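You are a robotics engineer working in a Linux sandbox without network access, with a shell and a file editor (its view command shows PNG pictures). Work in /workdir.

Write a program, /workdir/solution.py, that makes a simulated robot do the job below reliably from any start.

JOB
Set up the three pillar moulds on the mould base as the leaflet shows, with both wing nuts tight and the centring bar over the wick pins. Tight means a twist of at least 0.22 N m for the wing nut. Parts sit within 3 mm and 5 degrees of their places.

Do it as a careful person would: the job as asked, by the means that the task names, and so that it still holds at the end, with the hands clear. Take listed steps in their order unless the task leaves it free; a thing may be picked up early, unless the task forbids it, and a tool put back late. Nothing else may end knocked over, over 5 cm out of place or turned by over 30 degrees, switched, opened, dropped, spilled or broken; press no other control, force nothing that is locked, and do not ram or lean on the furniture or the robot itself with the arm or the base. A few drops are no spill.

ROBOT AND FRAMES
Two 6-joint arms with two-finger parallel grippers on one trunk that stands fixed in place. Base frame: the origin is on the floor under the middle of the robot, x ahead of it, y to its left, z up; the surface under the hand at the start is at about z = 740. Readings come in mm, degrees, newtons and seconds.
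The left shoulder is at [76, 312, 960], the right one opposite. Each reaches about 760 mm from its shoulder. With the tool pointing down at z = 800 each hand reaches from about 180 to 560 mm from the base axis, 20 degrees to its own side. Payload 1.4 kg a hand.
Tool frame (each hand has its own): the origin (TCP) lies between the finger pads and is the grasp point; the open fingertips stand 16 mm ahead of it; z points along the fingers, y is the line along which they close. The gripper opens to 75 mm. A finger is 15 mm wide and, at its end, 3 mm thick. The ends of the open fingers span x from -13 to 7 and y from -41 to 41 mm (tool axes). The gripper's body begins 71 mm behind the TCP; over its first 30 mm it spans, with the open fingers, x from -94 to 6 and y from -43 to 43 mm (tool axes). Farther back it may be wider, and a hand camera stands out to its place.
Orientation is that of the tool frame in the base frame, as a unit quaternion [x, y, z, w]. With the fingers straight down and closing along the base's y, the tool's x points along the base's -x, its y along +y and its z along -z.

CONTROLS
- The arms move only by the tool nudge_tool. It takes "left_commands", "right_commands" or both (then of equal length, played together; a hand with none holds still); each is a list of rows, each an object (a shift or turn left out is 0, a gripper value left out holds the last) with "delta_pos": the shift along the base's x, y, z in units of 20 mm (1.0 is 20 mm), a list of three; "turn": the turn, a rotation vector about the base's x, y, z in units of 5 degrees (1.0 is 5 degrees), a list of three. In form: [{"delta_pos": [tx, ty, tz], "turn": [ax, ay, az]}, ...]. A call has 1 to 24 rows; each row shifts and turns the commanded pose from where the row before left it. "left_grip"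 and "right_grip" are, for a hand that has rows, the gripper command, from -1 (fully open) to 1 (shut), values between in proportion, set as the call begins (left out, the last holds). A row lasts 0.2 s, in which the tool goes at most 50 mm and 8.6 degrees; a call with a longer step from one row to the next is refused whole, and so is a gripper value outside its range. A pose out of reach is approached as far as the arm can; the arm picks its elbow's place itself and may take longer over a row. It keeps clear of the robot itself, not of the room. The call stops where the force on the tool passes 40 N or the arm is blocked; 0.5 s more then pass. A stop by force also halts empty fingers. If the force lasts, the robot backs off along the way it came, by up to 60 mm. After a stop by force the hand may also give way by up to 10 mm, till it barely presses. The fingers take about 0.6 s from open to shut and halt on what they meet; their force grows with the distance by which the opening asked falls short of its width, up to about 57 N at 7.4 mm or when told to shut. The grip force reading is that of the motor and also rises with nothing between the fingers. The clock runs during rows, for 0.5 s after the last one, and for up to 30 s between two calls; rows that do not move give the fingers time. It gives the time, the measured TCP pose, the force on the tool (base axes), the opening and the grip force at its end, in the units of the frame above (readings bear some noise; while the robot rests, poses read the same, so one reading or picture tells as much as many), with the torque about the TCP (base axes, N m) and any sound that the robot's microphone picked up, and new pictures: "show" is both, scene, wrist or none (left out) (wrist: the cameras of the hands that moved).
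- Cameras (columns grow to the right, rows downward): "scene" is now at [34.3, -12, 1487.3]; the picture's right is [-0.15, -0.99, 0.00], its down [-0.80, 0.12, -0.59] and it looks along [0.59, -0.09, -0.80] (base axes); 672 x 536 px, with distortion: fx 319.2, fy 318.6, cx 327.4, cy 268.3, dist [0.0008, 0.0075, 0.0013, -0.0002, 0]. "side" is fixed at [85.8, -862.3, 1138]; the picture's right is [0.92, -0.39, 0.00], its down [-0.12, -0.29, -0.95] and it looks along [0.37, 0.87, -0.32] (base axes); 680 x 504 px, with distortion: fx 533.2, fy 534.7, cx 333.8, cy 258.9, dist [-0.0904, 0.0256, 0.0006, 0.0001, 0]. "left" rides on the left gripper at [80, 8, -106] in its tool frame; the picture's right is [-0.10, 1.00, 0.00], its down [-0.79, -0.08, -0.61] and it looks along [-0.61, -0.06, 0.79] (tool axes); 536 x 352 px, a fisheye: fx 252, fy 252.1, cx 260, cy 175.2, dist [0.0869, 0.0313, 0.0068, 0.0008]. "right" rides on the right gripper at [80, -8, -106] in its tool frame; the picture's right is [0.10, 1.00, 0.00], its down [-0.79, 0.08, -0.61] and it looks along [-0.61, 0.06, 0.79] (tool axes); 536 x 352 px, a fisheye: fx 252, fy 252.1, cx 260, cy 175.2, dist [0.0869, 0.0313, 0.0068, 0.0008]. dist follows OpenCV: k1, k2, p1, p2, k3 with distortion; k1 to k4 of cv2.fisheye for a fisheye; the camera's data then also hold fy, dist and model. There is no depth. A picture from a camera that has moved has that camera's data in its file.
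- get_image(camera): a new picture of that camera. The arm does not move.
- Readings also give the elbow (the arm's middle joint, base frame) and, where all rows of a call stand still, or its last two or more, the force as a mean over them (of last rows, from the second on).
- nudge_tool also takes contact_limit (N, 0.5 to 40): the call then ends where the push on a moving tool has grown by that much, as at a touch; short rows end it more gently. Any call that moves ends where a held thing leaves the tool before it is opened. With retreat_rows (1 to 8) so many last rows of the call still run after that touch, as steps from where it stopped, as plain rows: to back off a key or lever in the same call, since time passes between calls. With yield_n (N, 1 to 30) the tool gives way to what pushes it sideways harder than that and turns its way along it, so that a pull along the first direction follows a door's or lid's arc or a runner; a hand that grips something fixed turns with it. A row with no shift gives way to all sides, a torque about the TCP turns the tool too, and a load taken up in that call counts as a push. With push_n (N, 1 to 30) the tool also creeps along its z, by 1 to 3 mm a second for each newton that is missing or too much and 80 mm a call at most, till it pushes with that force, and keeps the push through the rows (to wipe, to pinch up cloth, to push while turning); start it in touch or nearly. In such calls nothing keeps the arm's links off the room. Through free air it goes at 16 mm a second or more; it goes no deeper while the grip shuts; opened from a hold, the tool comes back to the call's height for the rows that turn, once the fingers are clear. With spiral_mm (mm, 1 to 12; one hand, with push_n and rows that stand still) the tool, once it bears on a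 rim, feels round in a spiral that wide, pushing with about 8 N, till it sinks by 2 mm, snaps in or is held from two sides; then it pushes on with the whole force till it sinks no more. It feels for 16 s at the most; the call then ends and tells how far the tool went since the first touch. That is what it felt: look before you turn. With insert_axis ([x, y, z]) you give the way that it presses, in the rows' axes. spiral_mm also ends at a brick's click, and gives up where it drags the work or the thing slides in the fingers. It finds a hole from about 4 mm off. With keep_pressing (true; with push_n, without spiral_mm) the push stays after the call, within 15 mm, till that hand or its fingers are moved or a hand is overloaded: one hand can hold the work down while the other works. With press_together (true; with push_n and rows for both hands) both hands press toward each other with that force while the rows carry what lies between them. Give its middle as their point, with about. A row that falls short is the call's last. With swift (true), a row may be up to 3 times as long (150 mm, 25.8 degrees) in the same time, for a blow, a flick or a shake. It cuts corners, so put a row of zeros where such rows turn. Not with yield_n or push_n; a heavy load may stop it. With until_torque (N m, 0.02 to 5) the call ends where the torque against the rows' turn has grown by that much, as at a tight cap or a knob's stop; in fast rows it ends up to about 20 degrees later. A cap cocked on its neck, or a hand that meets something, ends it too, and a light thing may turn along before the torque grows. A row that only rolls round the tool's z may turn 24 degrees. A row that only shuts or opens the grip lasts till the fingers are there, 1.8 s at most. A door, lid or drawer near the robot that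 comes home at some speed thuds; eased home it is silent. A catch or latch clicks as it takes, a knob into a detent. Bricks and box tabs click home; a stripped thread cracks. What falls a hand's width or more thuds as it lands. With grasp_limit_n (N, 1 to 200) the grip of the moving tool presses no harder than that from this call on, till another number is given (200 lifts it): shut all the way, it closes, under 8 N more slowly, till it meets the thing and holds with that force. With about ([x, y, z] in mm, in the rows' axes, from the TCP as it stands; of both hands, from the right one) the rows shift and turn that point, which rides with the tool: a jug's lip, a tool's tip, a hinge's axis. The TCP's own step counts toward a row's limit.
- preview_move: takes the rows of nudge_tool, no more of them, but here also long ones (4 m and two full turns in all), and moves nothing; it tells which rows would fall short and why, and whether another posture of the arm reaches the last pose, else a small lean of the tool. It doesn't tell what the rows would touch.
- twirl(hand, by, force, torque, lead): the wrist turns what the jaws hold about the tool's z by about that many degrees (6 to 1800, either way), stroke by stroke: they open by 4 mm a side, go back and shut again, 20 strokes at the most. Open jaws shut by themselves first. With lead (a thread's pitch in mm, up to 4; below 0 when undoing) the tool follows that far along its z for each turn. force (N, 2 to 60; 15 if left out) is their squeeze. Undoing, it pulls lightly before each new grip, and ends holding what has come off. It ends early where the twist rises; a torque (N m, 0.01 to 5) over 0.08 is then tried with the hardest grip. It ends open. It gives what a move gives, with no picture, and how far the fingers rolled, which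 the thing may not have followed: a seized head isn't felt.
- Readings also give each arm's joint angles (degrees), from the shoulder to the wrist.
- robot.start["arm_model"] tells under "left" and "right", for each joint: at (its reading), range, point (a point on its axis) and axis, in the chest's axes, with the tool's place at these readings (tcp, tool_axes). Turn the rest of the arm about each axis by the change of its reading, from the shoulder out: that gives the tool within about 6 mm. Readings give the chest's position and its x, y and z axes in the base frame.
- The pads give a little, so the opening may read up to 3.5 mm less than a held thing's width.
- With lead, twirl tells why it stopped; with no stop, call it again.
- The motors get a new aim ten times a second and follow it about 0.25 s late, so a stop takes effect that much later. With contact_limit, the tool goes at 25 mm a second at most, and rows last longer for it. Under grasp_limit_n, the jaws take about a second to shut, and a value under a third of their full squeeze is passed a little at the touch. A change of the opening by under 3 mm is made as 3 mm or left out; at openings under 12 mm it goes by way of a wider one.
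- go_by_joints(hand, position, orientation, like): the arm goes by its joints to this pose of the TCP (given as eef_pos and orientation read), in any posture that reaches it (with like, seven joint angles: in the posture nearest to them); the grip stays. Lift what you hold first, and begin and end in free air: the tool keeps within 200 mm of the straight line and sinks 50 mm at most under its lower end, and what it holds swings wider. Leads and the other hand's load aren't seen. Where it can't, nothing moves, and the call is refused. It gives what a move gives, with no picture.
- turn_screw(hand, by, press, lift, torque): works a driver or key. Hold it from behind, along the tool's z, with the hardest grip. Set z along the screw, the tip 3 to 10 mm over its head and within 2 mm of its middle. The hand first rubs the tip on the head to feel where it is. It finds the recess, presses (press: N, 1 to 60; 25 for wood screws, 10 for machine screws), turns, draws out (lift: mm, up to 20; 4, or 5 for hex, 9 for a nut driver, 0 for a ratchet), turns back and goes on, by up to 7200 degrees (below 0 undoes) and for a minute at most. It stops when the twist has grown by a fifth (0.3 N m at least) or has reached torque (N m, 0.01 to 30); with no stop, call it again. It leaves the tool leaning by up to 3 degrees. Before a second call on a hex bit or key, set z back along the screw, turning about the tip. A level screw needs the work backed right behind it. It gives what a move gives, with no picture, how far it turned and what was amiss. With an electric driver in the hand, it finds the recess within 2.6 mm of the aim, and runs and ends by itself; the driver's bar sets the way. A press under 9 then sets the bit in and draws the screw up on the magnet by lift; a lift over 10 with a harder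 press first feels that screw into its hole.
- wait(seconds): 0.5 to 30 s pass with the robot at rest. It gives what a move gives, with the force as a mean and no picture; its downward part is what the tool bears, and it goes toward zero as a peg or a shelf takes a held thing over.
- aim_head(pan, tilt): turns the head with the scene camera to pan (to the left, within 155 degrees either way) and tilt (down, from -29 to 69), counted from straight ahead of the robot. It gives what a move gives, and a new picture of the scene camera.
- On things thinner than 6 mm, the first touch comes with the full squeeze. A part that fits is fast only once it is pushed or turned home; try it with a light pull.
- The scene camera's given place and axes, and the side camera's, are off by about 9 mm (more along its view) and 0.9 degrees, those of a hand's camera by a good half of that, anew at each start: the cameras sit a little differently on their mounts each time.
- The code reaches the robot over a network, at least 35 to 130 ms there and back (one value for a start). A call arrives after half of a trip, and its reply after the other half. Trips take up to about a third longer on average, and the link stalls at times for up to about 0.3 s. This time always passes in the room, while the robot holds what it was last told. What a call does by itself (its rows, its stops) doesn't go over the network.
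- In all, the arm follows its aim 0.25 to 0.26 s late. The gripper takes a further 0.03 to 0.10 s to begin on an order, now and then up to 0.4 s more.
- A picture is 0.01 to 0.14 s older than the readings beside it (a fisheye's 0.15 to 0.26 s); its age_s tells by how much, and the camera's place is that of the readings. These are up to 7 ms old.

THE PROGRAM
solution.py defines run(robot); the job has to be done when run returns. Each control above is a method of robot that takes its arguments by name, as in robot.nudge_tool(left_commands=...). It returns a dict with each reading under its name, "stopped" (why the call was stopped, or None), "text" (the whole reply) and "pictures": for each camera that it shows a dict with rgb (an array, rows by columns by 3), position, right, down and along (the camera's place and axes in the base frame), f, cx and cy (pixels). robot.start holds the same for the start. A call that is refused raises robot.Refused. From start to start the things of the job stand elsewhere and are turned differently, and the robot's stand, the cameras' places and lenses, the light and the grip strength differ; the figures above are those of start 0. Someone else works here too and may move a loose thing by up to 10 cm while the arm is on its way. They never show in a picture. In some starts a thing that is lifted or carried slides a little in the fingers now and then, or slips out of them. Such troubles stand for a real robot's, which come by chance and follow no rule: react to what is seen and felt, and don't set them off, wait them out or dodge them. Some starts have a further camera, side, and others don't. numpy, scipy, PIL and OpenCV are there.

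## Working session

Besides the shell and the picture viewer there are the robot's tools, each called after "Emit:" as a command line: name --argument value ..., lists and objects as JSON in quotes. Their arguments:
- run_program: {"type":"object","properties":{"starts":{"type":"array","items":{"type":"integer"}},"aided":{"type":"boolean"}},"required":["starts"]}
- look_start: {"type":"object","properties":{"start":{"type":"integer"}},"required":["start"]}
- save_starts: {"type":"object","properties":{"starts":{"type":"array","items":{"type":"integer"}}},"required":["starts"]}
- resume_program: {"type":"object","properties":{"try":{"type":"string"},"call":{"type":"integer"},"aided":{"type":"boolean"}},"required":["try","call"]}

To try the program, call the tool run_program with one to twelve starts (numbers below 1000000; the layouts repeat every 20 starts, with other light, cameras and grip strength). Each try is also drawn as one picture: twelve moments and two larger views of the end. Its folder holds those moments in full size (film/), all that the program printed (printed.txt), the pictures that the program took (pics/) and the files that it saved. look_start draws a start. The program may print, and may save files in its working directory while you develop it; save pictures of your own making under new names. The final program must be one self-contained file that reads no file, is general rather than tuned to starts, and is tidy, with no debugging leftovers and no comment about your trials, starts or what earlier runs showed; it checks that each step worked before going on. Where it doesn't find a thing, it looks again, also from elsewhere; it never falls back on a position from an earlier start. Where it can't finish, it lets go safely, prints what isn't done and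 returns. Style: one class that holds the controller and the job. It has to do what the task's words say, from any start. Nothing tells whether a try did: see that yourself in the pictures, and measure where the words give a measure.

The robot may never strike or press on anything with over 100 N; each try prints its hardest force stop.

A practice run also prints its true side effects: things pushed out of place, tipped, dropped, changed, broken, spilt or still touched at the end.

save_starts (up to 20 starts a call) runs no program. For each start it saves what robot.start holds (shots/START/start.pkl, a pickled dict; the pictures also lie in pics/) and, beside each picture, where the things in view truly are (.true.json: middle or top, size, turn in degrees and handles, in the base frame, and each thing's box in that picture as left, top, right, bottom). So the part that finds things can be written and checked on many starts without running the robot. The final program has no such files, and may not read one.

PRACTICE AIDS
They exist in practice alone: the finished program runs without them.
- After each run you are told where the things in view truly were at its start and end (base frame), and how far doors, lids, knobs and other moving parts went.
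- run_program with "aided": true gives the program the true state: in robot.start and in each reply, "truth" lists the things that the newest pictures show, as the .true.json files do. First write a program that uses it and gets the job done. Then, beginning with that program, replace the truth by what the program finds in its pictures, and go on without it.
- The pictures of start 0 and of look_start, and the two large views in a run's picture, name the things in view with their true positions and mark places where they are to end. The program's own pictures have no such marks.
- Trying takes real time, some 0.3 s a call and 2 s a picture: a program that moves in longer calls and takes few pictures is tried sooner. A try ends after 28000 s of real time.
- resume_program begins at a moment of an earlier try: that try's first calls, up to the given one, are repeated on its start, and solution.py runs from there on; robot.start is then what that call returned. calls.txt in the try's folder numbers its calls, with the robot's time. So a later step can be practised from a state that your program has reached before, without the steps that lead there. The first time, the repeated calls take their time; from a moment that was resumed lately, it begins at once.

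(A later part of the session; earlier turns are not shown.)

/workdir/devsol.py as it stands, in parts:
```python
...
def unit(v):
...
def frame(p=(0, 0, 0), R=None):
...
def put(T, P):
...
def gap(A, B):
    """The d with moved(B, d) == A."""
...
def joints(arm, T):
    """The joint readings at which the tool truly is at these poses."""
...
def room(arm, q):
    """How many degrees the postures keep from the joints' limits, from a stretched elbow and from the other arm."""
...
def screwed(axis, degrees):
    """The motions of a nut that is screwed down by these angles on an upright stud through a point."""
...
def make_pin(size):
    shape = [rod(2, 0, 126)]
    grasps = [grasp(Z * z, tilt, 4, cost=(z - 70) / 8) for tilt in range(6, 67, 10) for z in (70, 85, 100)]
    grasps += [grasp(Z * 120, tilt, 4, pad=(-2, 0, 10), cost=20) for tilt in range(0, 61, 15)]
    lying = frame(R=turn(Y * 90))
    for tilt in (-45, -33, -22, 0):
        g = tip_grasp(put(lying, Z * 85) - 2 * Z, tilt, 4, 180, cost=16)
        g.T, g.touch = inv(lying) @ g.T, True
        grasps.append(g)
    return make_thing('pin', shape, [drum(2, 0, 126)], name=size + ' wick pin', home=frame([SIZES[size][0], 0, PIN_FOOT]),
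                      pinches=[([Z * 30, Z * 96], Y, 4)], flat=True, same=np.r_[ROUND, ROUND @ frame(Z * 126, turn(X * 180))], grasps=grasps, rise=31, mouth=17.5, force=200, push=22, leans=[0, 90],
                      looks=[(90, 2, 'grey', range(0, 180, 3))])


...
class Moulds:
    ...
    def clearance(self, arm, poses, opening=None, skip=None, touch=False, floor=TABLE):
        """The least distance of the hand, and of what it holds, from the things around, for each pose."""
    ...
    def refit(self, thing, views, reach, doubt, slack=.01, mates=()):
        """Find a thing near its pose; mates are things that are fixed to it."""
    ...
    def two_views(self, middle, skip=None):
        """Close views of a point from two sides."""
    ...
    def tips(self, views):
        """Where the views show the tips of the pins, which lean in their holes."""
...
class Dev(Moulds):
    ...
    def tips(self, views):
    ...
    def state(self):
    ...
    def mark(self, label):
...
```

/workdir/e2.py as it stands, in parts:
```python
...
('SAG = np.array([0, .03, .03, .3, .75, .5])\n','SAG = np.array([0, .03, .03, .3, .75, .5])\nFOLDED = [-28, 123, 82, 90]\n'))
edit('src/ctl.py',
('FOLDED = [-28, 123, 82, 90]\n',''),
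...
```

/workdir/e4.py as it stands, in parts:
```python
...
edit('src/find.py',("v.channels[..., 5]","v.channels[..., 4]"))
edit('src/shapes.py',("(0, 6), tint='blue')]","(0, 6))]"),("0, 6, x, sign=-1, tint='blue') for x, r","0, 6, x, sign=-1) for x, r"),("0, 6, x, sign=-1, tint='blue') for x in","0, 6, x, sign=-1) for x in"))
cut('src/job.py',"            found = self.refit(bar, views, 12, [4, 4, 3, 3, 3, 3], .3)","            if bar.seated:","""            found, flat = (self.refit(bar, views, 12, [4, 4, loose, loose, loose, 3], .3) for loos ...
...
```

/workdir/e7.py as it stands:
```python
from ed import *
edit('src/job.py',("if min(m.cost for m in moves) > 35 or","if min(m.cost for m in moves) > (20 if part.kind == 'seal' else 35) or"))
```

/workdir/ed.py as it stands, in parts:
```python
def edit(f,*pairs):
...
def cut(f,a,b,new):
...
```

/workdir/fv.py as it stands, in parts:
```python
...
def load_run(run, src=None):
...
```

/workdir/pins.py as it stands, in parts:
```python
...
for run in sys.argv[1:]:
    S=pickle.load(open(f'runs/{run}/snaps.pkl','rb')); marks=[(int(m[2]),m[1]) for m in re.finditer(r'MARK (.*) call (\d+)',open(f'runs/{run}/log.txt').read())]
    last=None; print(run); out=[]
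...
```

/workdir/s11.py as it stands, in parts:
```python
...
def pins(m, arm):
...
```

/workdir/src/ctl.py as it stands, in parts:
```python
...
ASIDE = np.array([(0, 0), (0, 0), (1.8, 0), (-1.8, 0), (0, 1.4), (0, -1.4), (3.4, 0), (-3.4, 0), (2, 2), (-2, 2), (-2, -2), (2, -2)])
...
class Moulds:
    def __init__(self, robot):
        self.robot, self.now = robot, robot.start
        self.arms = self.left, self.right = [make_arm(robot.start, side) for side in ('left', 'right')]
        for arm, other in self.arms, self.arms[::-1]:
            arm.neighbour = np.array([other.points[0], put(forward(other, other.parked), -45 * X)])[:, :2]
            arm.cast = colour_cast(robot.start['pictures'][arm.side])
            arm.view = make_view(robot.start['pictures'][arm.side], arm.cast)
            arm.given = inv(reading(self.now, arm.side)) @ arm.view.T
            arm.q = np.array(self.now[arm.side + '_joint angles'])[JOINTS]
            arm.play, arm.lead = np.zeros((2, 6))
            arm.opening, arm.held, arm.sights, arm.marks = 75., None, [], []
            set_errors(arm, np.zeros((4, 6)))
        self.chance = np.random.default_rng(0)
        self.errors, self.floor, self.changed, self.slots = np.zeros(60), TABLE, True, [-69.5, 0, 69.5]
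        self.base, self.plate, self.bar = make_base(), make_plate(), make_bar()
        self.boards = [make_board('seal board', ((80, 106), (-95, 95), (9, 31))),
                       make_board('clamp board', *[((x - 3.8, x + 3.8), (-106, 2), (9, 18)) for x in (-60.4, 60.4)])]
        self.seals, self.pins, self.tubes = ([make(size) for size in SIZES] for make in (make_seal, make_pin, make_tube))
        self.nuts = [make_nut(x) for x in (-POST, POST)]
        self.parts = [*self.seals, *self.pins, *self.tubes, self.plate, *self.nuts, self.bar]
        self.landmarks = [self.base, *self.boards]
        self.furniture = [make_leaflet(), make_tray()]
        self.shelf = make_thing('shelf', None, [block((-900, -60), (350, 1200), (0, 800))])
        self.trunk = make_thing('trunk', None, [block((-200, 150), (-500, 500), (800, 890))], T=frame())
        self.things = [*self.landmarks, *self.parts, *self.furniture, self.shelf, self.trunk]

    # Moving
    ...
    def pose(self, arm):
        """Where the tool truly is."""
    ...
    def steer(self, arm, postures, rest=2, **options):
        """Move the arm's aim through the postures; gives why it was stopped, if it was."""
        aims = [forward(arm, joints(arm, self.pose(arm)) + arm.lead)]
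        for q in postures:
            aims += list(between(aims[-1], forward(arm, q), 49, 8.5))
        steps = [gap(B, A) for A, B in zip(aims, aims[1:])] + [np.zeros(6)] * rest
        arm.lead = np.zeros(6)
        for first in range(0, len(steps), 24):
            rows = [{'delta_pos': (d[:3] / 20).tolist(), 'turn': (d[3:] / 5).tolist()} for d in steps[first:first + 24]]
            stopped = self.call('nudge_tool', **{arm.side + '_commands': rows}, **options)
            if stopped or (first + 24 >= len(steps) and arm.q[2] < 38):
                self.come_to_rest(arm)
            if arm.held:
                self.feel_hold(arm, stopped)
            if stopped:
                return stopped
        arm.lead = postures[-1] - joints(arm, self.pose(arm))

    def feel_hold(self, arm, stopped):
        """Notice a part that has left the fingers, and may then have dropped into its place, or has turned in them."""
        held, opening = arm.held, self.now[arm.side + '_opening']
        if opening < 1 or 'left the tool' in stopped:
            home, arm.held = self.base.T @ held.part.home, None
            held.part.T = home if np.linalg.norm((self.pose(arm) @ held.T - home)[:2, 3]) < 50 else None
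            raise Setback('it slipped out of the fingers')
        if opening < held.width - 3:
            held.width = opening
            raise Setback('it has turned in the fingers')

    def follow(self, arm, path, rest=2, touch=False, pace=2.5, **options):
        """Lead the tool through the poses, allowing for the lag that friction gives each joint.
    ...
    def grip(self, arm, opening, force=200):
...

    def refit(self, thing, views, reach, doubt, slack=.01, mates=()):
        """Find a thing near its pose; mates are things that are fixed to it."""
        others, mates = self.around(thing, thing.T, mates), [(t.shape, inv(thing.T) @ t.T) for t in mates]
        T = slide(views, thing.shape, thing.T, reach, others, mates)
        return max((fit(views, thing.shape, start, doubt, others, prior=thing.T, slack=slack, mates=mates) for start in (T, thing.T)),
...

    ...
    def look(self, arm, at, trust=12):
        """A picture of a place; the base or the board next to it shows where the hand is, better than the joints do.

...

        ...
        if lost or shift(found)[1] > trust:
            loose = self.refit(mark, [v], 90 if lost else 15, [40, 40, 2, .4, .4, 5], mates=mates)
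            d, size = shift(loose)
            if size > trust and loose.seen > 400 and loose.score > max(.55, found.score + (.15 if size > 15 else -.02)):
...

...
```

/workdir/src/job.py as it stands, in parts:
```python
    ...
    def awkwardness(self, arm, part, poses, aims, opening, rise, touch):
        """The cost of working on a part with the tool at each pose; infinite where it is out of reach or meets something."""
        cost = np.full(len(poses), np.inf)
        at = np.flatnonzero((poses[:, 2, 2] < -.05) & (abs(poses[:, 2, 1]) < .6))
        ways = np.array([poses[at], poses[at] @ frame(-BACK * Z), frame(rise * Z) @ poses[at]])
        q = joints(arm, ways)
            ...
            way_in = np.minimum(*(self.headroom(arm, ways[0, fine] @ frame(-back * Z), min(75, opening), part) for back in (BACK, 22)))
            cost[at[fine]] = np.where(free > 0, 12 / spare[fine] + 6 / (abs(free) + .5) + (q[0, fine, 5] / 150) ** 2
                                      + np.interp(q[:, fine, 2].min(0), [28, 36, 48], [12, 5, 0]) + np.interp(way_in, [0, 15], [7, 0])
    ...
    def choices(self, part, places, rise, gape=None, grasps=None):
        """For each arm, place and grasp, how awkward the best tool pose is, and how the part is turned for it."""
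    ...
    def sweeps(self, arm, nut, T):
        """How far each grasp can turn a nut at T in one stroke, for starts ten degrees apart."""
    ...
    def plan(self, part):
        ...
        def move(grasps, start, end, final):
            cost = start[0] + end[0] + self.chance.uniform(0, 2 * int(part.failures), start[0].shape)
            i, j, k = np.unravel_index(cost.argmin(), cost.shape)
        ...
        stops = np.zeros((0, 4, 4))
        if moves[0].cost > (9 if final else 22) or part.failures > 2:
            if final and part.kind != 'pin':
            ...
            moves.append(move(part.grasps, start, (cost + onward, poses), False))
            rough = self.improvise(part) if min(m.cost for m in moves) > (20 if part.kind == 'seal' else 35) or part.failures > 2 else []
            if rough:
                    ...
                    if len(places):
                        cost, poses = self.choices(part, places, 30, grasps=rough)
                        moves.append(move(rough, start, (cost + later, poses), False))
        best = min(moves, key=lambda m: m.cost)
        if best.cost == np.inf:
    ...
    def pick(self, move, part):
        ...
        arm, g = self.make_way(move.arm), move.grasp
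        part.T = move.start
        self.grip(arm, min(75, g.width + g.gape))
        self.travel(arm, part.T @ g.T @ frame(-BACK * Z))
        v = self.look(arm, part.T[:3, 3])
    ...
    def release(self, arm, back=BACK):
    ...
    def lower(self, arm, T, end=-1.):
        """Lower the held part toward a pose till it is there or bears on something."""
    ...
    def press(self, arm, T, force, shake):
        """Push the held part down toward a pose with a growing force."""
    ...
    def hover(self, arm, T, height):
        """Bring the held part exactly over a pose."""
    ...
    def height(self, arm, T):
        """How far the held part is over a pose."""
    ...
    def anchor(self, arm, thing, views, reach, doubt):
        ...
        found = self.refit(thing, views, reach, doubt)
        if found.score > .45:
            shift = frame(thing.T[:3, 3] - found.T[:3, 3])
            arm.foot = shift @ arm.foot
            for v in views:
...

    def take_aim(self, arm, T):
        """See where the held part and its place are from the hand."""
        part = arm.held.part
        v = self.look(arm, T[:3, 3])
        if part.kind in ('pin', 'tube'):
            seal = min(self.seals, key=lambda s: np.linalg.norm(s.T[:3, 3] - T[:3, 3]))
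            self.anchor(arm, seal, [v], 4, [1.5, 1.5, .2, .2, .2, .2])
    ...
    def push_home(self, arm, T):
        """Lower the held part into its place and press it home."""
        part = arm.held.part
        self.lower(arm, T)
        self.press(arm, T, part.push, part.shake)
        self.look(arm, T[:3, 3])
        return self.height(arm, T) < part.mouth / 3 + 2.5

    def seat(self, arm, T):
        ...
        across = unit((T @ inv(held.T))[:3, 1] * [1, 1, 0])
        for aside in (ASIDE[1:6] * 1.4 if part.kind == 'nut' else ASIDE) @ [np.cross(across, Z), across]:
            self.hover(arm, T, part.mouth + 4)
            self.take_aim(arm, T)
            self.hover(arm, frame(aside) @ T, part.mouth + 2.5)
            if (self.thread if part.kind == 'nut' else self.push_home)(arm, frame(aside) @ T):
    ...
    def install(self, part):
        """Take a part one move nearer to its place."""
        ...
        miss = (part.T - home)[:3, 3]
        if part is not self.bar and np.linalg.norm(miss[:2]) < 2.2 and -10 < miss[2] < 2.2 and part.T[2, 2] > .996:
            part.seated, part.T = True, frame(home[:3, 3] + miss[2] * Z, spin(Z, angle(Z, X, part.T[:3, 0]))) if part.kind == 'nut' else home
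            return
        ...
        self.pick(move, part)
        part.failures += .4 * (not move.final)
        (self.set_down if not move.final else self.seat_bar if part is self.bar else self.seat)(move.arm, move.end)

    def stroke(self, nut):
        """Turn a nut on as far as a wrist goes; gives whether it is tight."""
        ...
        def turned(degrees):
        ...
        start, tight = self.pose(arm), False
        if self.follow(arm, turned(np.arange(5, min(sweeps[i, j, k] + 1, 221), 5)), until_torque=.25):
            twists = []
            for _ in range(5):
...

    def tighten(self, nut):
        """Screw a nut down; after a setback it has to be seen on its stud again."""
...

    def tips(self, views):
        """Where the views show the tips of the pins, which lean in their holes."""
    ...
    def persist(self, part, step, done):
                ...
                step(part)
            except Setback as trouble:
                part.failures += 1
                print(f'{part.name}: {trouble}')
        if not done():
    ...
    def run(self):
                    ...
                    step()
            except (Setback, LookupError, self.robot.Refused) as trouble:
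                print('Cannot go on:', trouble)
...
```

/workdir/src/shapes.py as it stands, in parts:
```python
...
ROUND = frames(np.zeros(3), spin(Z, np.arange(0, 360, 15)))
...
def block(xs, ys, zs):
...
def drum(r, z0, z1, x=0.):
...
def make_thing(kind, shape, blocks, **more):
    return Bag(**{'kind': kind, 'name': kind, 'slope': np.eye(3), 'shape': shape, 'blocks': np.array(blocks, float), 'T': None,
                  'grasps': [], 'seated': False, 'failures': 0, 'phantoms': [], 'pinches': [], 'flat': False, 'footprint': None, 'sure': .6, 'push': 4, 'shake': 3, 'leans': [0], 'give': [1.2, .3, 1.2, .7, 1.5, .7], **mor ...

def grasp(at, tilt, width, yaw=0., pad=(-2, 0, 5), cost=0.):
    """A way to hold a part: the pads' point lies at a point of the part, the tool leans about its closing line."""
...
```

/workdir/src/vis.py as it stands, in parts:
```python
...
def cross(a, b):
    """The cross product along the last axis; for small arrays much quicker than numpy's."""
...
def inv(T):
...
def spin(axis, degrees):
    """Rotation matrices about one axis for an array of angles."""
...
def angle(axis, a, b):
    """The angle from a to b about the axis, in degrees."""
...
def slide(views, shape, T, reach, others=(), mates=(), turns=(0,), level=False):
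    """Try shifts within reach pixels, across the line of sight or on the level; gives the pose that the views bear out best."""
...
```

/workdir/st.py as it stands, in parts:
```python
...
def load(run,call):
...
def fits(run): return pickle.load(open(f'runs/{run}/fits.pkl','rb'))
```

```bash
cd /workdir; cat dry.py; cat ed.py; grep -h -B1 -A2 "left the tool" runs/044*/log.txt runs/045_start16/log.txt | grep -v "fit#" | cut -c1-140 | head -30
```

```text
from data import *
import solution as S, time
from solution import *
class Fake:
    class Refused(Exception): pass
    def __init__(s,D):
        s.start=D['start']; s.now=dict(s.start); s.a={h:make_arm(s.start,h) for h in('left','right')}; s.a['left'].neighbour=np.array([[76,-312],[140,-440]]); s.a['right'].neighbour=np.array([[76,312],[220,300]]); s.T={h:reading(s.start,h) for h in s.a}; s.n=0; s.width=0; s.limit=0
    def nudge_tool(s,**k):
        s.now=dict(s.now,stopped=None,text='',time=s.now['time']+.5); s.n+=1
        for h in s.a:
            rows=k.get(h+'_commands',[]); assert len(rows)<=24; s.now['time']+=.2*len(rows)
            for r in rows:
                d=np.r_[np.array(r.get('delta_pos',[0,0,0]))*20,np.array(r.get('turn',[0,0,0]))*5]
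                assert np.linalg.norm(d[:3])<50 and np.linalg.norm(d[3:])<8.6,d
                s.T[h]=moved(s.T[h],d); q=inverse(s.a[h],s.T[h]); s.limit,s.where=min((s.limit,getattr(s,"where",())),(room(s.a[h],q),(s.n,h,q.round().tolist())))
                s.now[h+'_joint angles']=list(np.insert(q,2,0))
            s.now[h+'_eef_pos']=s.T[h][:3,3]; s.now[h+'_orientation']=Rotation.from_matrix(s.T[h][:3,:3]).as_quat(); s.now[h+'_ft_torque']=[0,0,1]
            if h+'_grip' in k:
                assert -1<=k[h+'_grip']<=1
                o=(1-k[h+'_grip'])*37.5; s.now[h+'_opening']=o if o>0 else s.width
        if 'until_torque' in k: s.now['stopped']='torque'
        return s.now
    def wait(s,**k): return s.now
    def get_image(s,camera): return dict(s.now,pictures=s.start['pictures'],truth=[])
S._fit=lambda views,shape,T,*a,**k:Bag(T=k.get('prior',T),score=.9,seen=999); S.slide=lambda v,s,T,*a,**k:T
def nut_pose(p,t):
    T=frame(R=turn(Z*t['yaw'])@turn(X*t['tilt'])); return frame(t['centre']-middle_of(p,T))@T
class Dry(Dev):
    def get_ready(m):
        D=m.D; g=lambda n:[t for t in D['truth'] if t['name']==n]
        for t,s in zip(m.landmarks,D['state']['things']): t.T=s[0]
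        off=np.r_[m.base.T[:2,3]-g('mould base')[0]['centre'][:2],0]
        m.slots.sort(reverse=bool(m.base.T[1,0]>0)); m.rack_pins(); m.shelf.T=m.boards[0].T; L=g('mould leaflet')[0]
        m.furniture[0].T=frame([*L['centre'][:2],740]+off,turn(Z*wrap(L['yaw'],90)))@frame(-96.5*X); m.furniture[1].T=frame(m.boards[1].T[:3,3]+[230,-215,0])
        for p in m.seals+m.tubes+[m.plate,m.bar]:
            t=[t for t in D['truth'] if t['name'].replace('mould ','')==p.name][0]; p.T=frame(off)@truth_pose(t,np.ptp(corners(p)[:,2]))
        for p,t in zip(m.nuts,g('wing nut')): p.T=frame(off)@nut_pose(p,t)
        m.changed=False
        for a in m.arms: m.park(a)
    def take(m,arm,part,g,f): m.robot.r.width=g.width; super().take(arm,part,g,f)
    def tumble(m,part,*a): return Bag(T=part.T,score=.9)
    def laid(m,p,T): return (super().laid(p,T)[0] if p.kind=='nut' and 10<tilt_of(T)<45 else T),True
    def press(m,arm,T,*a): m.hover(arm,T,0)
    def thread(m,arm,T): super().thread(arm,T); return True
    def slip_on(m,arm,T): super().slip_on(arm,T); m.hover(arm,T,0); return True
    def mark(m,l): pass
    def set_down(m,arm,T): p=arm.held.part; super().set_down(arm,T); p.T=T
os.makedirs('tmp/fake',exist_ok=True); os.chdir('tmp/fake')
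for i in map(int,sys.argv[1:]):
    LOG.clear(); D=load(i); f=Fake(D); m=Dry(f); m.D=D; t=time.time(); m.run()
    print(i,round(time.time()-t),f.n,round(f.now['time']),round(f.limit),f.where if f.limit<-4 else "",' '.join((lambda w:w[-1][:2]+w[0][0]+':'+l.split('cost ')[0].split()[-1][0]+l.split('cost ')[1].split()[0]+('' if 'True' in l else 'R' if 'rough' in l else '*'))(l[8:].split(' left')[0].split(' right')[0].split()) for l in LOG if l.startswith('>> PLAN')),flush=True)
    open(f'log{i}.txt','w').write('\n'.join(LOG))
def edit(f,*pairs):
    s=open(f).read()
    for a,b in pairs:
        assert s.count(a)==1,(s.count(a),a)
        s=s.replace(a,b,1)
    open(f,'w').write(s)
def cut(f,a,b,new):
    s=open(f).read(); i=s.index(a); j=len(s) if b is None else s.index(b,i); open(f,'w').write(s[:i]+new+s[j:])
625 1033.1 nudge l n8  [588.4 302.3 785.1] F[-0.9  0.3 -1.5] o33.0 
626 1034.8 nudge l n24  [584.9 301.9 871.2] F[-3.   0.5  0.3] o15.2 stopped in row 4 (left hand): the held thing left the tool; the commande
627 1035.9 wait r n0 {'seconds': 0.5} [ 115.4 -398.6  990.6] F[ 0.  -0.3  0.1] o60.5 
628 1037.0 wait r n0 {'seconds': 0.5} [ 115.4 -398.6  990.6] F[ 0.8 -0.6 -0.3] o60.5 
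--
1091 1857.6 nudge l n4  [336.6  60.5 873.8] F[-0.6  0.9  0.4] o37.2 
1092 1859.1 nudge l n4  [353.4  59.8 873.5] F[ 5.4 -0.6  0.5] o2.7 stopped in row 4 (left hand): the held thing left the tool; the commanded
1093 1860.3 wait r n0 {'seconds': 0.5} [ 115.7 -396.3  989.3] F[ 0.1 -0.1 -0.3] o49.0 
>> SETBACK wing nut it slipped out of the fingers call 1093
1094 1862.6 nudge l n12  [318.6  67.3 952.8] F[ 0.2 -0.5  1.6] o0.0 stopped in row 8 (left hand): the held thing left the tool; the commande
1095 1863.7 wait r n0 {'seconds': 0.5} [ 115.7 -396.4  989.3] F[ 0.7  1.3 -0.1] o49.0 
1096 1864.9 wait r n0 {'seconds': 0.5} [ 115.7 -396.4  989.3] F[ 0.4  0.  -0.5] o49.0 
--
857 1435.2 nudge r n4  [ 511.8 -226.2  771.9] F[0.6 0.4 0.7] o32.0 
858 1436.6 nudge r n4  [ 510.2 -227.   766. ] F[-1.6  0.3  1.5] o12.7 stopped in row 4 (right hand): the held thing left the tool; the comma
859 1437.7 wait r n0 {'seconds': 0.5} [ 510.1 -226.5  766.1] F[0.4 0.6 0. ] o0.0 
>> SETBACK wing nut it slipped out of the fingers call 859
```

```bash
cd /workdir; sed -n '/MARK wing nut call 776/,$p' runs/045_start16/log.txt | grep "^>>" | grep -v "found" | cut -c1-170 | head -30; grep -h "PLAN wing\|INSPECT wing\|SETBACK wing" runs/04[45]*/log.txt | wc -l; for r in runs/04[45]_*; do echo $r $(grep "PLAN wing\|SETBACK wing\|THREAD\|MARK wing" $r/log.txt | head -24 | awk '/PLAN/{printf "%s%s(%s,g%s) ", substr($5,1,1), $7, substr($9,1,1), $11} /SETBACK/{printf "X "} /THREAD/{printf "th%s ", substr($3,1,1)} /MARK/{printf "| "}'); done
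```

```text
>> INSPECT wing nut ([484.0, -171.0, 747.0], -128, 104) ([483.0, -170.0, 747.0], -127.0, 96)
>> PLAN wing nut right cost 20.7 final False grasp 24 [ 491.5 -176.1  749.2] [ 474.6 -212.8  758.9] tilts 14 15 116
>> SETBACK wing nut the fingers did not close on it call 795
>> INSPECT wing nut ([486.0, -169.0, 746.0], -122, 116) ([486.0, -168.0, 746.0], -124.0, 95)
>> PLAN wing nut right cost 17.6 final False grasp rough39/16 [ 493.5 -173.5  750.2] [ 474.6 -212.8  758.9] tilts 20 20 116
>> SETBACK wing nut it has turned in the fingers call 813
>> HOLD [0. 0. 0. 0. 0. 0.] ([488.0, -172.0, 774.0], -123, 117) ([479.0, -173.0, 773.0], -48.0, 93)
>> lower [-0.3  1.9 11.6  0.9  0.2  0.4] [-1.3, -1.8, 6.8]
>> INSPECT wing nut ([458.0, -177.0, 757.0], -126, 117) ([466.0, -168.0, 746.0], -50.0, 116)
>> PLAN wing nut right cost 17.6 final False grasp 22 [ 465.1 -182.   761.6] [ 470.7 -158.1  749.9] tilts 14 15 116
>> SETBACK wing nut it is not where it was call 832
>> INSPECT wing nut ([465.0, -165.0, 746.0], -49, 116) ([466.0, -168.0, 746.0], -50.0, 116)
>> PLAN wing nut right cost 12.5 final False grasp rough39/16 [ 472.3 -159.2  749.9] [ 524.4 -219.4  758.9] tilts 23 23 116
>> HOLD [0. 0. 0. 0. 0. 0.] ([521.0, -217.0, 775.0], -90, 115) ([511.0, -225.0, 777.0], -107.0, 113)
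>> SETBACK wing nut it slipped out of the fingers call 859
>> SURVEY False ['wing nut']
>> MOVED clamp board [-0.3 -6.3  0.   0.   0.  -1.3] [([409.0, -302.0, 749.0], -91.0)]
>> INSPECT wing nut ([488.0, -234.0, 755.0], -140, 116) ([487.0, -234.0, 755.0], -141.0, 116)
>> PLAN wing nut right cost 1.1 final False grasp rough39/16 [ 493.2 -241.   759. ] [ 474.4 -219.1  758.9] tilts 1 1 116
>> HOLD [ 0.1 -0.1  0.7 -0.  -0.5  0. ] ([472.0, -228.0, 780.0], -30, 116) ([471.0, -228.0, 781.0], -30.0, 116)
>> lower [-1.3  0.  -1.2 -0.3  0.3  0. ] [0.7, 1.3, 5.0]
>> INSPECT wing nut ([468.0, -228.0, 755.0], -30, 116) ([467.0, -228.0, 755.0], -30.0, 116)
>> PLAN wing nut right cost 1.0 final False grasp rough39/16 [ 472.7 -220.3  758.9] [ 474.4 -219.1  758.9] tilts 14 14 116
>> HOLD [-0.1 -0.1  0.9 -0.2  0.2  0.3] ([468.0, -227.0, 779.0], -30, 116) ([467.0, -226.0, 779.0], -29.0, 117)
>> lower [ 0.2  0.8 -0.3  0.1 -0.  -0. ] [0.1, 1.2, 3.4]
>> INSPECT wing nut ([470.0, -225.0, 755.0], -28, 116) ([468.0, -225.0, 755.0], -28.0, 116)
>> PLAN wing nut right cost 1.7 final False grasp rough39/16 [ 474.1 -217.7  758.9] [ 474.4 -219.1  758.9] tilts 2 2 116
>> HOLD [-0.6 -0.1  0.5 -0.  -0.5  0.1] ([471.0, -226.0, 781.0], -29, 117) ([470.0, -225.0, 781.0], -29.0, 116)
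>> lower [ 0.1 -0.1 -0.4 -0.   0.  -0. ] [-0.1, -0.1, 3.2]
>> INSPECT wing nut ([470.0, -227.0, 755.0], -29, 116) ([468.0, -226.0, 755.0], -29.0, 116)
183
runs/044_start0 r14.9(F,g16) r10.3(F,g13) r2.3(T,g2) thF thT | r9.1(F,g12) r1.2(T,g1) thT | | |
runs/044_start1 r13.1(F,g14) r7.5(F,g27) r1.9(T,g1) thT | r7.4(F,g27) r1.4(T,g1) thT | | |
runs/044_start11 r16.7(F,g15) r6.1(F,g12) r3.0(T,g3) thF thT | r14.1(F,g16) r10.0(F,g13) r1.5(T,g2) thT | | |
runs/044_start15 r12.8(F,g26) r1.7(T,g1) thT | r15.1(F,g16) r14.8(F,g13) r3.4(T,g3) thT | | |
runs/044_start19 r12.1(F,g16) r7.1(F,g12) r2.1(T,g2) thT | r11.0(F,g23) r7.0(F,g12) l4.9(T,g5) thT | X | X |
runs/044_start2
runs/045_start1 r12.9(F,g14) r7.4(F,g27) r1.9(T,g1) thT | r7.4(F,g27) r1.4(T,g1) thT | | |
runs/045_start13
runs/045_start14 r7.4(F,g27) r1.7(T,g1) thT | r10.6(F,g27) r2.1(T,g1) thT | | |
runs/045_start16 r15.7(F,g16) r11.4(F,g13) r1.5(T,g1) thT | r20.7(F,g24) X r17.6(F,grough39/16) X r17.6(F,g22) X r12.5(F,grough39/16) X r1.1(F,grough39/16) r1.0(F,grough39/16) r1.7(F,grough39/16) r2.3(F,grough39/16) r1.0(F,grough39/16) r1.3(F,grough39/16) r2.9(F,grough39/16) r1.9(F,grough39/16) r1.7(F,grough39/16) r4.0(F,grough39/16) r1.7(F,grough39/16)
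runs/045_start17 r14.8(F,g15) r10.3(F,g13) r1.6(T,g2) thT | r9.7(F,g27) r8.7(F,g2) l5.1(T,g5) thT | | X X X
runs/045_start18 r14.1(F,g24) r9.2(F,g27) r3.9(T,g3) thT | l13.4(F,g12) r1.5(T,g1) thT | | |
runs/045_start2 r7.1(F,g27) r3.4(T,g2) thT | r7.1(F,g27) r1.5(T,g1) thT | X X r-6.5(F,grough39/16) X
runs/045_start4 r11.9(F,g15) r7.4(F,g12) r1.4(T,g2) thT | r5.5(F,grough39/16) r10.1(F,g27) r5.5(T,g3) thT | | |
runs/045_start6
runs/045_start8 r13.5(F,grough39/16) r11.0(F,g27) r2.0(T,g1) thT | r14.2(F,g24) r10.6(F,g27) r1.4(T,g1) thT | | |
```

```bash
cd /workdir; cp -r src src_old9; cat > sw.py <<'E'
import glob,os,re
from st import *
seen={}
for r in sorted(glob.glob('runs/0[34]*_start*'))[::-1]:
    k=int(r.split('start')[1])%20; s=sorted(int(re.findall(r'state(\d+)',f)[0]) for f in glob.glob(r+'/state*.pkl'))
    if s and k not in seen and os.path.exists(r+'/start.pkl'): seen[k]=(r[5:],s[0])
print(sorted(seen.items()))
for k,(r,c) in sorted(seen.items()):
    m=load(r,c)
    for p in m.parts: p.T=m.base.T@p.home if p.kind not in('bar','nut') else None
    out=[]
    for nut in m.nuts:
        T=m.base.T@nut.home; row=[]
        for lim,lim2 in (42,0),(47,43),(52,48):
            best=[]
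            for arm in m.arms:
                way = screwed(T[:3, 3], np.arange(0, 360, 10))[:, None] @ T @ np.array([g.T for g in nut.grasps])
                q = joints(arm, way); qb=joints(arm, way @ frame(-25 * Z))
                fine = (room(arm, q) > 2) & (q[..., 2] > lim) & (room(arm, qb) > 0)&(qb[...,2]>lim2) & [not g.touch for g in nut.grasps]
                if fine.any(): fine[fine] = m.clearance(arm, way[fine], 50, nut) > .5
                fine &= np.roll(fine, -1, 0) & (abs(np.roll(q[..., 5], -1, 0) - q[..., 5]) < 60)
                best.append(np.array([np.cumprod(np.roll(fine, -k, 0), 0).sum(0) for k in range(36)]) * 10)
            b=np.array(best); per=b.reshape(2,2,18,-1).max((0,1,3))
            row.append(f'{b.max()}/{per.min()}g{np.unravel_index(b.argmax(),b.shape)[2]}')
        out.append(f'{T[:2,3].round()} '+' '.join(row))
    print(k,' || '.join(out))
E
python sw.py
```

```text
[(0, ('044_start0', 101)), (1, ('045_start1', 97)), (2, ('045_start2', 98)), (3, ('040_start3', 98)), (4, ('045_start4', 102)), (5, ('036_start5', 98)), (6, ('045_start6', 98)), (7, ('040_start7', 98)), (8, ('045_start8', 101)), (9, ('040_start9', 99)), (10, ('036_start10', 97)), (11, ('044_start11', 98)), (12, ('036_start12', 97)), (13, ('045_start13', 98)), (14, ('045_start14', 97)), (15, ('044_start15', 99)), (16, ('045_start16', 99)), (17, ('045_start17', 97)), (18, ('045_start18', 99)), (19, ('044_start19', 101))]
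0 [ 502. -118.] 220/140g8 220/130g8 190/100g8 || [ 290. -122.] 250/160g0 250/160g0 250/160g0
1 [ 470. -157.] 230/150g7 230/150g7 230/140g7 || [289. -46.] 240/170g0 240/170g0 240/170g0
2 [504. -70.] 180/100g8 160/80g9 150/70g9 || [293. -52.] 240/170g7 240/170g7 240/170g7
3 [ 587. -228.] 120/40g10 110/40g10 100/30g10 || [ 406. -118.] 230/150g7 230/150g7 230/150g7
4 [ 354. -172.] 240/160g7 240/160g7 240/160g7 || [518. -37.] 120/70g6 120/60g6 120/60g4
5 [499. -47.] 150/70g10 140/60g9 140/60g10 || [289. -13.] 240/170g7 240/170g7 240/170g7
6 [ 530. -188.] 190/110g2 170/80g8 150/70g9 || [493.  20.] 150/80g10 140/80g10 140/80g11
7 [469. -60.] 210/130g8 210/130g8 210/130g8 || [ 288. -170.] 250/160g0 250/160g0 250/160g0
8 [ 462. -212.] 230/150g7 230/150g7 230/150g7 || [ 250. -204.] 260/170g0 260/170g0 260/170g0
9 [ 545. -280.] 180/100g8 160/80g8 160/80g9 || [ 333. -285.] 250/160g0 250/160g0 250/160g0
10 [428. -57.] 230/150g7 230/150g7 230/140g7 || [ 498. -257.] 240/150g1 240/150g1 240/150g1
11 [ 524. -148.] 170/80g8 160/70g10 150/70g10 || [326. -74.] 240/150g0 240/150g0 240/150g0
12 [ 378. -201.] 250/160g0 250/160g0 250/160g0 || [ 581. -142.] 100/40g4 100/40g4 100/40g10
13 [ 268. -168.] 250/160g0 250/160g0 250/160g0 || [380.  13.] 230/160g1 230/150g1 230/150g1
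14 [307. -59.] 250/160g0 250/160g0 250/160g0 || [ 490. -166.] 230/150g7 220/140g8 220/140g8
15 [353. -68.] 240/160g7 240/160g7 240/160g7 || [ 539. -170.] 150/70g9 150/70g9 150/70g10
16 [ 374. -135.] 250/160g0 250/160g0 250/160g0 || [328.  72.] 250/160g0 250/160g0 250/160g0
17 [373. -73.] 230/150g7 230/150g7 230/150g7 || [572.   0.] 90/10g11 90/10g11 90/10g11
18 [520. -83.] 150/70g10 140/60g10 140/60g10 || [313. -38.] 240/160g0 240/160g0 240/160g0
19 [336.  63.] 240/160g0 240/160g0 240/160g0 || [546.  93.] 140/60g4 130/50g4 120/50g4
```

```bash
cd /workdir; grep "MOVED" runs/0[34]*/log.txt | cut -c6-130 | head -30; grep -h -o "stopped in row [0-9]* ([a-z]* hand): [^;(]*" runs/04[45]*/log.txt | sed 's/stopped in row [0-9]* ([a-z]* hand)//; s/[0-9.]\+/N/g' | sort | uniq -c;  python - <<'E'
import pickle,glob,numpy as np
for f in sorted(glob.glob('runs/04[45]*/fits.pkl')):
    F=pickle.load(open(f,'rb')); L=[x for x in F if np.ravel(x['doubt'])[0]==40]; B=[x for x in F if x['name'] in('base','seal board','clamp board') and np.ravel(x['doubt'])[0]==2]
    print(f[5:16],len(B)//2,len(L)//2,end=' | ')
E
```

```text
040_start6/log.txt:>> MOVED seal board [-11.2   0.    0.    0.    0.    3.2] [([506.0, 209.0, 755.0], -79.0)]
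040_start9/log.txt:>> MOVED clamp board [10.  -0.2  0.   0.   0.  -0.2] [([470.0, -495.0, 749.0], -90.0)]
044_start11/log.txt:>> MOVED seal board [-2.3  7.5  0.   0.   0.  -0. ] [([460.0, 205.0, 755.0], -90.0)]
045_start14/log.txt:>> MOVED seal board [-4.  10.7  0.   0.   0.  -0.5] [([410.0, 155.0, 755.0], -90.0)]
045_start14/log.txt:>> MOVED seal board [  2.5 -10.1   0.    0.    0.    0.8] [([410.0, 155.0, 755.0], -90.0)]
045_start16/log.txt:>> MOVED clamp board [-0.3 -6.3  0.   0.   0.  -1.3] [([409.0, -302.0, 749.0], -91.0)]
045_start2/log.txt:>> MOVED base [ 9.6 -2.4  0.   0.   0.   4.4] [([414.0, -64.0, 798.0], 180.0)]
045_start4/log.txt:>> MOVED seal board [-4.3  6.   0.   0.   0.  -0.1] [([415.0, 155.0, 755.0], -88.0)]
045_start4/log.txt:>> MOVED seal board [ 4.2 -4.7  0.   0.   0.   0.2] [([415.0, 155.0, 755.0], -88.0)]
     14 : the arm was blocked
      8 : the force on the tool passed its limit at N N 
     15 : the held thing left the tool
     62 : the torque grew by the amount asked
044_start0/ 153 3 | 044_start1/ 277 0 | 044_start11 186 5 | 044_start15 185 0 | 044_start19 178 0 | 044_start2/ 85 1 | 045_start1/ 137 0 | 045_start13 51 0 | 045_start14 132 2 | 045_start16 176 1 | 045_start17 185 18 | 045_start18 156 0 | 045_start2/ 182 7 | 045_start4/ 153 2 | 045_start6/ 125 6 | 045_start8/ 136 0 | 
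```

```bash
cd /workdir; cat > pt.py <<'E'
import sys,re,pickle
import fv,st
from st import *
for run in ['045_start6','045_start1','045_start14','045_start18','044_start19']:
    S_,m0,F,view=fv.load_run(run)
    marks=[int(l.split('call ')[1].split()[0]) for l in open(f'runs/{run}/log.txt') if l.startswith('== MARK') and 'pin' in l]
    m=load(run,marks[-1]); SN=[s for s in pickle.load(open(f'runs/{run}/snaps.pkl','rb'))]
    last=[f for f in F if f['name'].endswith('wick pin') and len(f['views'])==1 and np.ravel(f['doubt'])[0]==2]
    for i,pin in enumerate(m.pins[:2]):
        a=[f for f in last if f['name']==pin.name][-1]; b=[f for f in last if f['name']==m.pins[2].name][-1]
        vs=[view(*x['views'][0]) for x in (a,b)]
        sep=np.degrees(np.arccos(unit((vs[0].T-pin.T)[:3,3])@unit((vs[1].T-pin.T)[:3,3])))
        f=m.refit(pin,vs,6,[2,2,3,5,5,2],.5)
        print(run,pin.name,'sep %.0f'%sep,'%.2f'%f.score,gap(f.T,pin.T), m.tips(vs)[i]-put(pin.T,126*Z))
E
python pt.py
```

```text
045_start6 large wick pin sep 68 0.68 [ 0.3  0.  -2.1  0.   0.2 -0. ] [ 0.5 -0.1 -0.5]
045_start6 medium wick pin sep 36 0.39 [-0.8  1.2 -0.3  0.7 -0.4 -0.1] [-8.1  8.1 -0.2]
045_start1 large wick pin sep 19 0.72 [-0.4  0.4 -1.   0.7  0.8  0.1] [ 1.4 -1.2 -1.2]
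045_start1 medium wick pin sep 8 0.56 [-0.1 -0.2 -1.3  2.1  1.4 -0.3] [ 2.2 -4.  -1. ]
045_start14 large wick pin sep 66 0.77 [ 0.  -0.3 -2.5 -0.5  0.1 -0.2] [-0.1  0.  -1.1]
045_start14 medium wick pin sep 10 0.72 [-0.1 -0.4 -3.9  2.9  0.9  0.2] [-4.2  7.3  0.3]
045_start18 large wick pin sep 28 0.73 [-0.2 -0.  -0.5 -0.3  1.1  0.2] [2.1 0.4 0.2]
045_start18 medium wick pin sep 18 0.69 [ 0.2  0.  -0.5 -0.3 -0.4 -0.1] [-0.7  0.7 -0.6]
044_start19 large wick pin sep 43 0.68 [ 0.2  0.3 -2.3  0.6 -1.3  0.2] [-2.2 -0.8 -0.9]
044_start19 medium wick pin sep 15 0.67 [ 0.   0.  -1.4  1.6  0.7  0.1] [ 1.3 -3.2 -1.2]
```

```bash
cd /workdir; python - <<'E'
import pickle,re
for run in '045_start18','044_start11','045_start1','044_start15':
    L=open(f'runs/{run}/log.txt').read().split('\n'); ns=[]
    for i,l in enumerate(L):
        if l.startswith('>> PUSH False') and 'pin' in [x for x in L[:i] if x.startswith('>> PLAN')][-1]:
            ns.append(int([x for x in L[:i] if x[:1].isdigit()][-1].split()[0]))
    S=pickle.load(open(f'runs/{run}/snaps.pkl','rb'))
    for n in ns:
        print(run,n,[[ (t['centre'][2],t['tilt']) for t in s['truth'] if t['name'].endswith(' seal')] for s in S if s['n']>n][:2])
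E
```

```text
045_start18 318 [[(766.0, 0), (766.0, 2), (767.0, 3)], [(766.0, 0), (766.0, 2), (775.0, 3)]]
045_start18 341 [[(766.0, 0), (766.0, 2), (767.0, 3)], [(766.0, 0), (766.0, 2), (774.0, 3)]]
045_start18 366 [[(766.0, 0), (766.0, 2), (766.0, 2)], [(766.0, 0), (766.0, 2), (774.0, 2)]]
044_start11 500 [[(765.0, 0), (767.0, 5), (765.0, 0)], [(765.0, 0), (778.0, 4), (765.0, 0)]]
045_start1 317 [[(766.0, 3), (766.0, 0), (767.0, 4)], [(766.0, 3), (766.0, 0), (774.0, 3)]]
044_start15 352 [[(766.0, 2), (767.0, 3), (767.0, 3)], [(766.0, 2), (767.0, 3), (775.0, 19)]]
```

```bash
cd /workdir; cat > e1.py <<'E'
from ed import *
edit('src/ctl.py',
("""        self.trunk = make_thing('trunk', None, [block((-200, 150), (-500, 500), (800, 890))], T=frame())
        self.things = [*self.landmarks, *self.parts, *self.furniture, self.shelf, self.trunk]
""","""        body = [make_thing('trunk', None, [block((-200, 150), (-500, 500), (800, 890))], T=frame())]
        body += [make_thing('shoulder', None, [drum(62, 890, 1010)], T=frame(arm.points[0] * [1, 1, 0])) for arm in self.arms]
        self.things = [*self.landmarks, *self.parts, *self.furniture, self.shelf, *body]
"""),
("self.feel_hold(arm, stopped)","self.feel_hold(arm)"),
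("def feel_hold(self, arm, stopped):","def feel_hold(self, arm):"),
("if opening < 1 or 'left the tool' in stopped:","if opening < 1:"),
("""    def refit(self, thing, views, reach, doubt, slack=.01, mates=()):""","""    def refit(self, thing, views, reach, doubt, slack=.01, mates=(), **tries):"""),
("T = slide(views, thing.shape, thing.T, reach, others, mates)","T = slide(views, thing.shape, thing.T, reach, others, mates, **tries)"),
("""            loose = self.refit(mark, [v], 90 if lost else 15, [40, 40, 2, .4, .4, 5], mates=mates)
""","""            loose = self.refit(mark, [v], 75 if lost else 15, [40, 40, 2, .4, .4, 15], mates=mates,
                               turns=range(-20, 21, 5) if lost else (-3, 0, 3), level=True)
"""),
("""        if found.score > .45:
            arm.foot = mark.T @ inv(found.T) @ arm.foot
""","""        v.placed = found.score > .45
        if v.placed:
            arm.foot = mark.T @ inv(found.T) @ arm.foot
"""))
edit('src/shapes.py',("'failures': 0,","'tried': [],"))
edit('src/job.py',
("""        \"\"\"The cost of working on a part with the tool at each pose; infinite where it is out of reach or meets something.\"\"\"
""","""        \"\"\"The cost of working on a part with the tool at each pose; infinite where it is out of reach or meets something.

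        Poses like those that have been tried on it before cost more.\"\"\"
"""),
("""            cost[at[fine]] = np.where(free > 0, 12 / spare[fine] + 6""","""            worn = sum(10 * np.exp(-((gap(ways[0, fine], T) / 20) ** 2).sum(1)) for who, T in part.tried if who is arm)
            cost[at[fine]] = np.where(free > 0, worn + 12 / spare[fine] + 6"""),
("""        q = joints(arm, way)
        fine = (room(arm, q) > 2) & (q[..., 2] > 42) & (room(arm, joints(arm, way @ frame(-25 * Z))) > 0) & [not g.touch for g in nut.grasps]
""","""        q, back = joints(arm, np.array([way, way @ frame(-25 * Z)]))
        fine = (room(arm, q) > 2) & (q[..., 2] > 50) & (room(arm, back) > 0) & (back[..., 2] > 46) & [not g.touch for g in nut.grasps]
"""),
("cost = start[0] + end[0] + self.chance.uniform(0, 2 * int(part.failures), start[0].shape)","cost = start[0] + end[0]"),
("if moves[0].cost > (9 if final else 22) or part.failures > 2:","if moves[0].cost > (9 if final else 22):"),
(" else 35) or part.failures > 2 else []"," else 35) else []"),
("""                        cost, poses = self.choices(part, places, 30, grasps=rough)
""","""                        cost, poses = self.choices(part, places, 30, grasps=rough)
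                        cost[:, np.linalg.norm((places - part.T)[:, :2, 3], axis=1) < 30] += 30
"""),
("""        part.T = move.start
        self.grip(""","""        part.T = move.start
        part.tried.append((arm, part.T @ g.T))
        self.grip("""),
("""        part.failures += .4 * (not move.final)
""","""        part.tried += [(move.arm, move.end @ move.grasp.T)] * move.final
"""),
("""    def take_aim(self, arm, T):
        \"\"\"See where the held part and its place are from the hand.\"\"\"
        part = arm.held.part
        v = self.look(arm, T[:3, 3])
        if part.kind in ('pin', 'tube'):
""","""    def take_aim(self, arm, T, again=False):
        \"\"\"See where the held part and its place are from the hand; a pin that is drawn back may lift its seal.\"\"\"
        part = arm.held.part
        v = self.look(arm, T[:3, 3])
        if part.kind == 'tube' or (part.kind == 'pin' and not again):
"""),
("""        \"\"\"Lower the held part into its place and press it home.\"\"\"
        part = arm.held.part
        self.lower(arm, T)
        self.press(arm, T, part.push, part.shake)
        self.look(arm, T[:3, 3])
        return self.height(arm, T) < part.mouth / 3 + 2.5
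""","""        \"\"\"Lower the held part into its place and press it home; one that goes in askew is righted and pressed again.\"\"\"
        part = arm.held.part
        self.lower(arm, T)
        for _ in range(3):
            self.press(arm, T, part.push, part.shake)
            self.look(arm, T[:3, 3])
            miss = gap(self.pose(arm) @ arm.held.T, T)
            if miss[2] > part.mouth / 3 + 2.5 or np.linalg.norm(miss[:2]) < 4:
                return miss[2] <= part.mouth / 3 + 2.5
            self.hover(arm, T, miss[2] + 1)
        return False
"""),
("""        for aside in (ASIDE[1:6] * 1.4 if part.kind == 'nut' else ASIDE) @ [np.cross(across, Z), across]:
            self.hover(arm, T, part.mouth + 4)
            self.take_aim(arm, T)
""","""        for again, aside in enumerate((ASIDE[1:6] * 1.4 if part.kind == 'nut' else ASIDE) @ [np.cross(across, Z), across]):
            self.hover(arm, T, part.mouth + 4)
            self.take_aim(arm, T, again)
"""),
("""        if part is not self.bar and np.linalg.norm(miss[:2]) < 2.2 and -10 < miss[2] < 2.2 and part.T[2, 2] > .996:
""","""        if part is not self.bar and np.linalg.norm(miss[:2]) < (7 if part.kind == 'nut' else 2.2) and -10 < miss[2] < 2.2 and part.T[2, 2] > .996:
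"""),
("""        if self.follow(arm, turned(np.arange(5, min(sweeps[i, j, k] + 1, 221), 5)), until_torque=.25):
""","""        if 'torque' in (self.follow(arm, turned(np.arange(5, min(sweeps[i, j, k] + 1, 221), 5)), until_torque=.25) or ''):
"""),
("""            except Setback as trouble:
                part.failures += 1
""","""            except (Setback, ValueError, self.robot.Refused) as trouble:
"""),
("except (Setback, LookupError, self.robot.Refused) as trouble:","except (Setback, LookupError, ValueError, self.robot.Refused) as trouble:"),
)
cut('src/job.py',"    def tighten(self, nut):","    def tips(self",'''    def review(self, nut):
        """See whether a nut is still on its stud, and how it is turned there."""
        views, fits = self.two_views(nut.T[:3, 3] + 10 * Z, nut), []
        stud = (self.base.T @ nut.home)[:2, 3]
        for nut.T in frame([*stud, nut.T[2, 3]]) @ ROUND[:12]:
            fits.append(self.refit(nut, views, 6, [2, 2, 2, .3, .3, 8], .5))
        found = max(fits, key=lambda f: f.score)
        nut.T = frame([*stud, found.T[2, 3]], spin(Z, angle(Z, X, found.T[:3, 0])))
        nut.seated = found.score > .4 or not all(v.placed for v in views)

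    def tighten(self, nut):
        """Screw a nut down; after a setback it has to be seen on its stud again."""
        if not nut.seated:
            return self.install(nut)
        try:
            nut.tight = any(self.stroke(nut) for _ in range(40))
        except Setback:
            for arm in self.arms:
                if arm.held:
                    self.release(arm, 25)
            nut.T = self.base.T @ nut.home if nut.T is None else nut.T
            self.review(nut)
            raise

''')
E
python e1.py; grep -n "failures" src/*.py *.py | grep -v "^solution\|^core\|^devsol\|^e1"; sed -n 1,75p src/vis.py
```

```text
e5.py:29:        if moves[0].cost > (9 if final else 22) or part.failures > 2:
from functools import lru_cache
from types import SimpleNamespace as Bag

import cv2
import numpy as np
from scipy.optimize import least_squares
from scipy.spatial import ConvexHull
from scipy.spatial.transform import Rotation

X, Y, Z = np.eye(3)
BRASSY = .56
CHANNELS = {None: [1, 1, 1, 0, 0], 'red': [0, 0, 0, 1, 0], 'brass': [0, 0, 0, 0, 1]}


def unit(v):
    v = np.asarray(v, float)
    return v / (np.linalg.norm(v, axis=-1, keepdims=True) + 1e-12)


def cross(a, b):
    """The cross product along the last axis; for small arrays much quicker than numpy's."""
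    return a[..., [1, 2, 0]] * b[..., [2, 0, 1]] - a[..., [2, 0, 1]] * b[..., [1, 2, 0]]


def turn(v):
    """Rotation matrix of a rotation vector in degrees."""
    return cv2.Rodrigues(np.radians(np.asarray(v, float)))[0]


def turn_of(R):
    """Rotation vectors in degrees of one or many rotation matrices."""
    return np.degrees([cv2.Rodrigues(M)[0] for M in R.reshape(-1, 3, 3)]).reshape(R.shape[:-1])


def frame(p=(0, 0, 0), R=None):
    T = np.eye(4)
    T[:3, 3] = p
    if R is not None:
        T[:3, :3] = R
    return T


def inv(T):
    return frame(-T[:3, 3] @ T[:3, :3], T[:3, :3].T)


def put(T, P):
    return np.asarray(P, float) @ T[:3, :3].T + T[:3, 3]


def moved(T, d):
    """T shifted by d[:3] and turned by d[3:] about its own origin, in outer axes."""
    return frame(T[:3, 3] + d[:3], turn(d[3:]) @ T[:3, :3])


def gap(A, B):
    """The d with moved(B, d) == A."""
    return np.concatenate([(A - B)[..., :3, 3], turn_of(A[..., :3, :3] @ B[..., :3, :3].swapaxes(-1, -2))], -1)


def spin(axis, degrees):
    """Rotation matrices about one axis for an array of angles."""
    x, y, z = axis
    K = np.array([[0, -z, y], [z, 0, -x], [-y, x, 0]])
    a = np.radians(degrees)[..., None, None]
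    return np.eye(3) + np.sin(a) * K + (1 - np.cos(a)) * (K @ K)


def angle(axis, a, b):
    """The angle from a to b about the axis, in degrees."""
    return np.degrees(np.arctan2(cross(a, b) @ axis, (a * b).sum(-1) - (a @ axis) * (b @ axis)))


def wrap(degrees, period=360):
    return (degrees + period / 2) % period - period / 2
```

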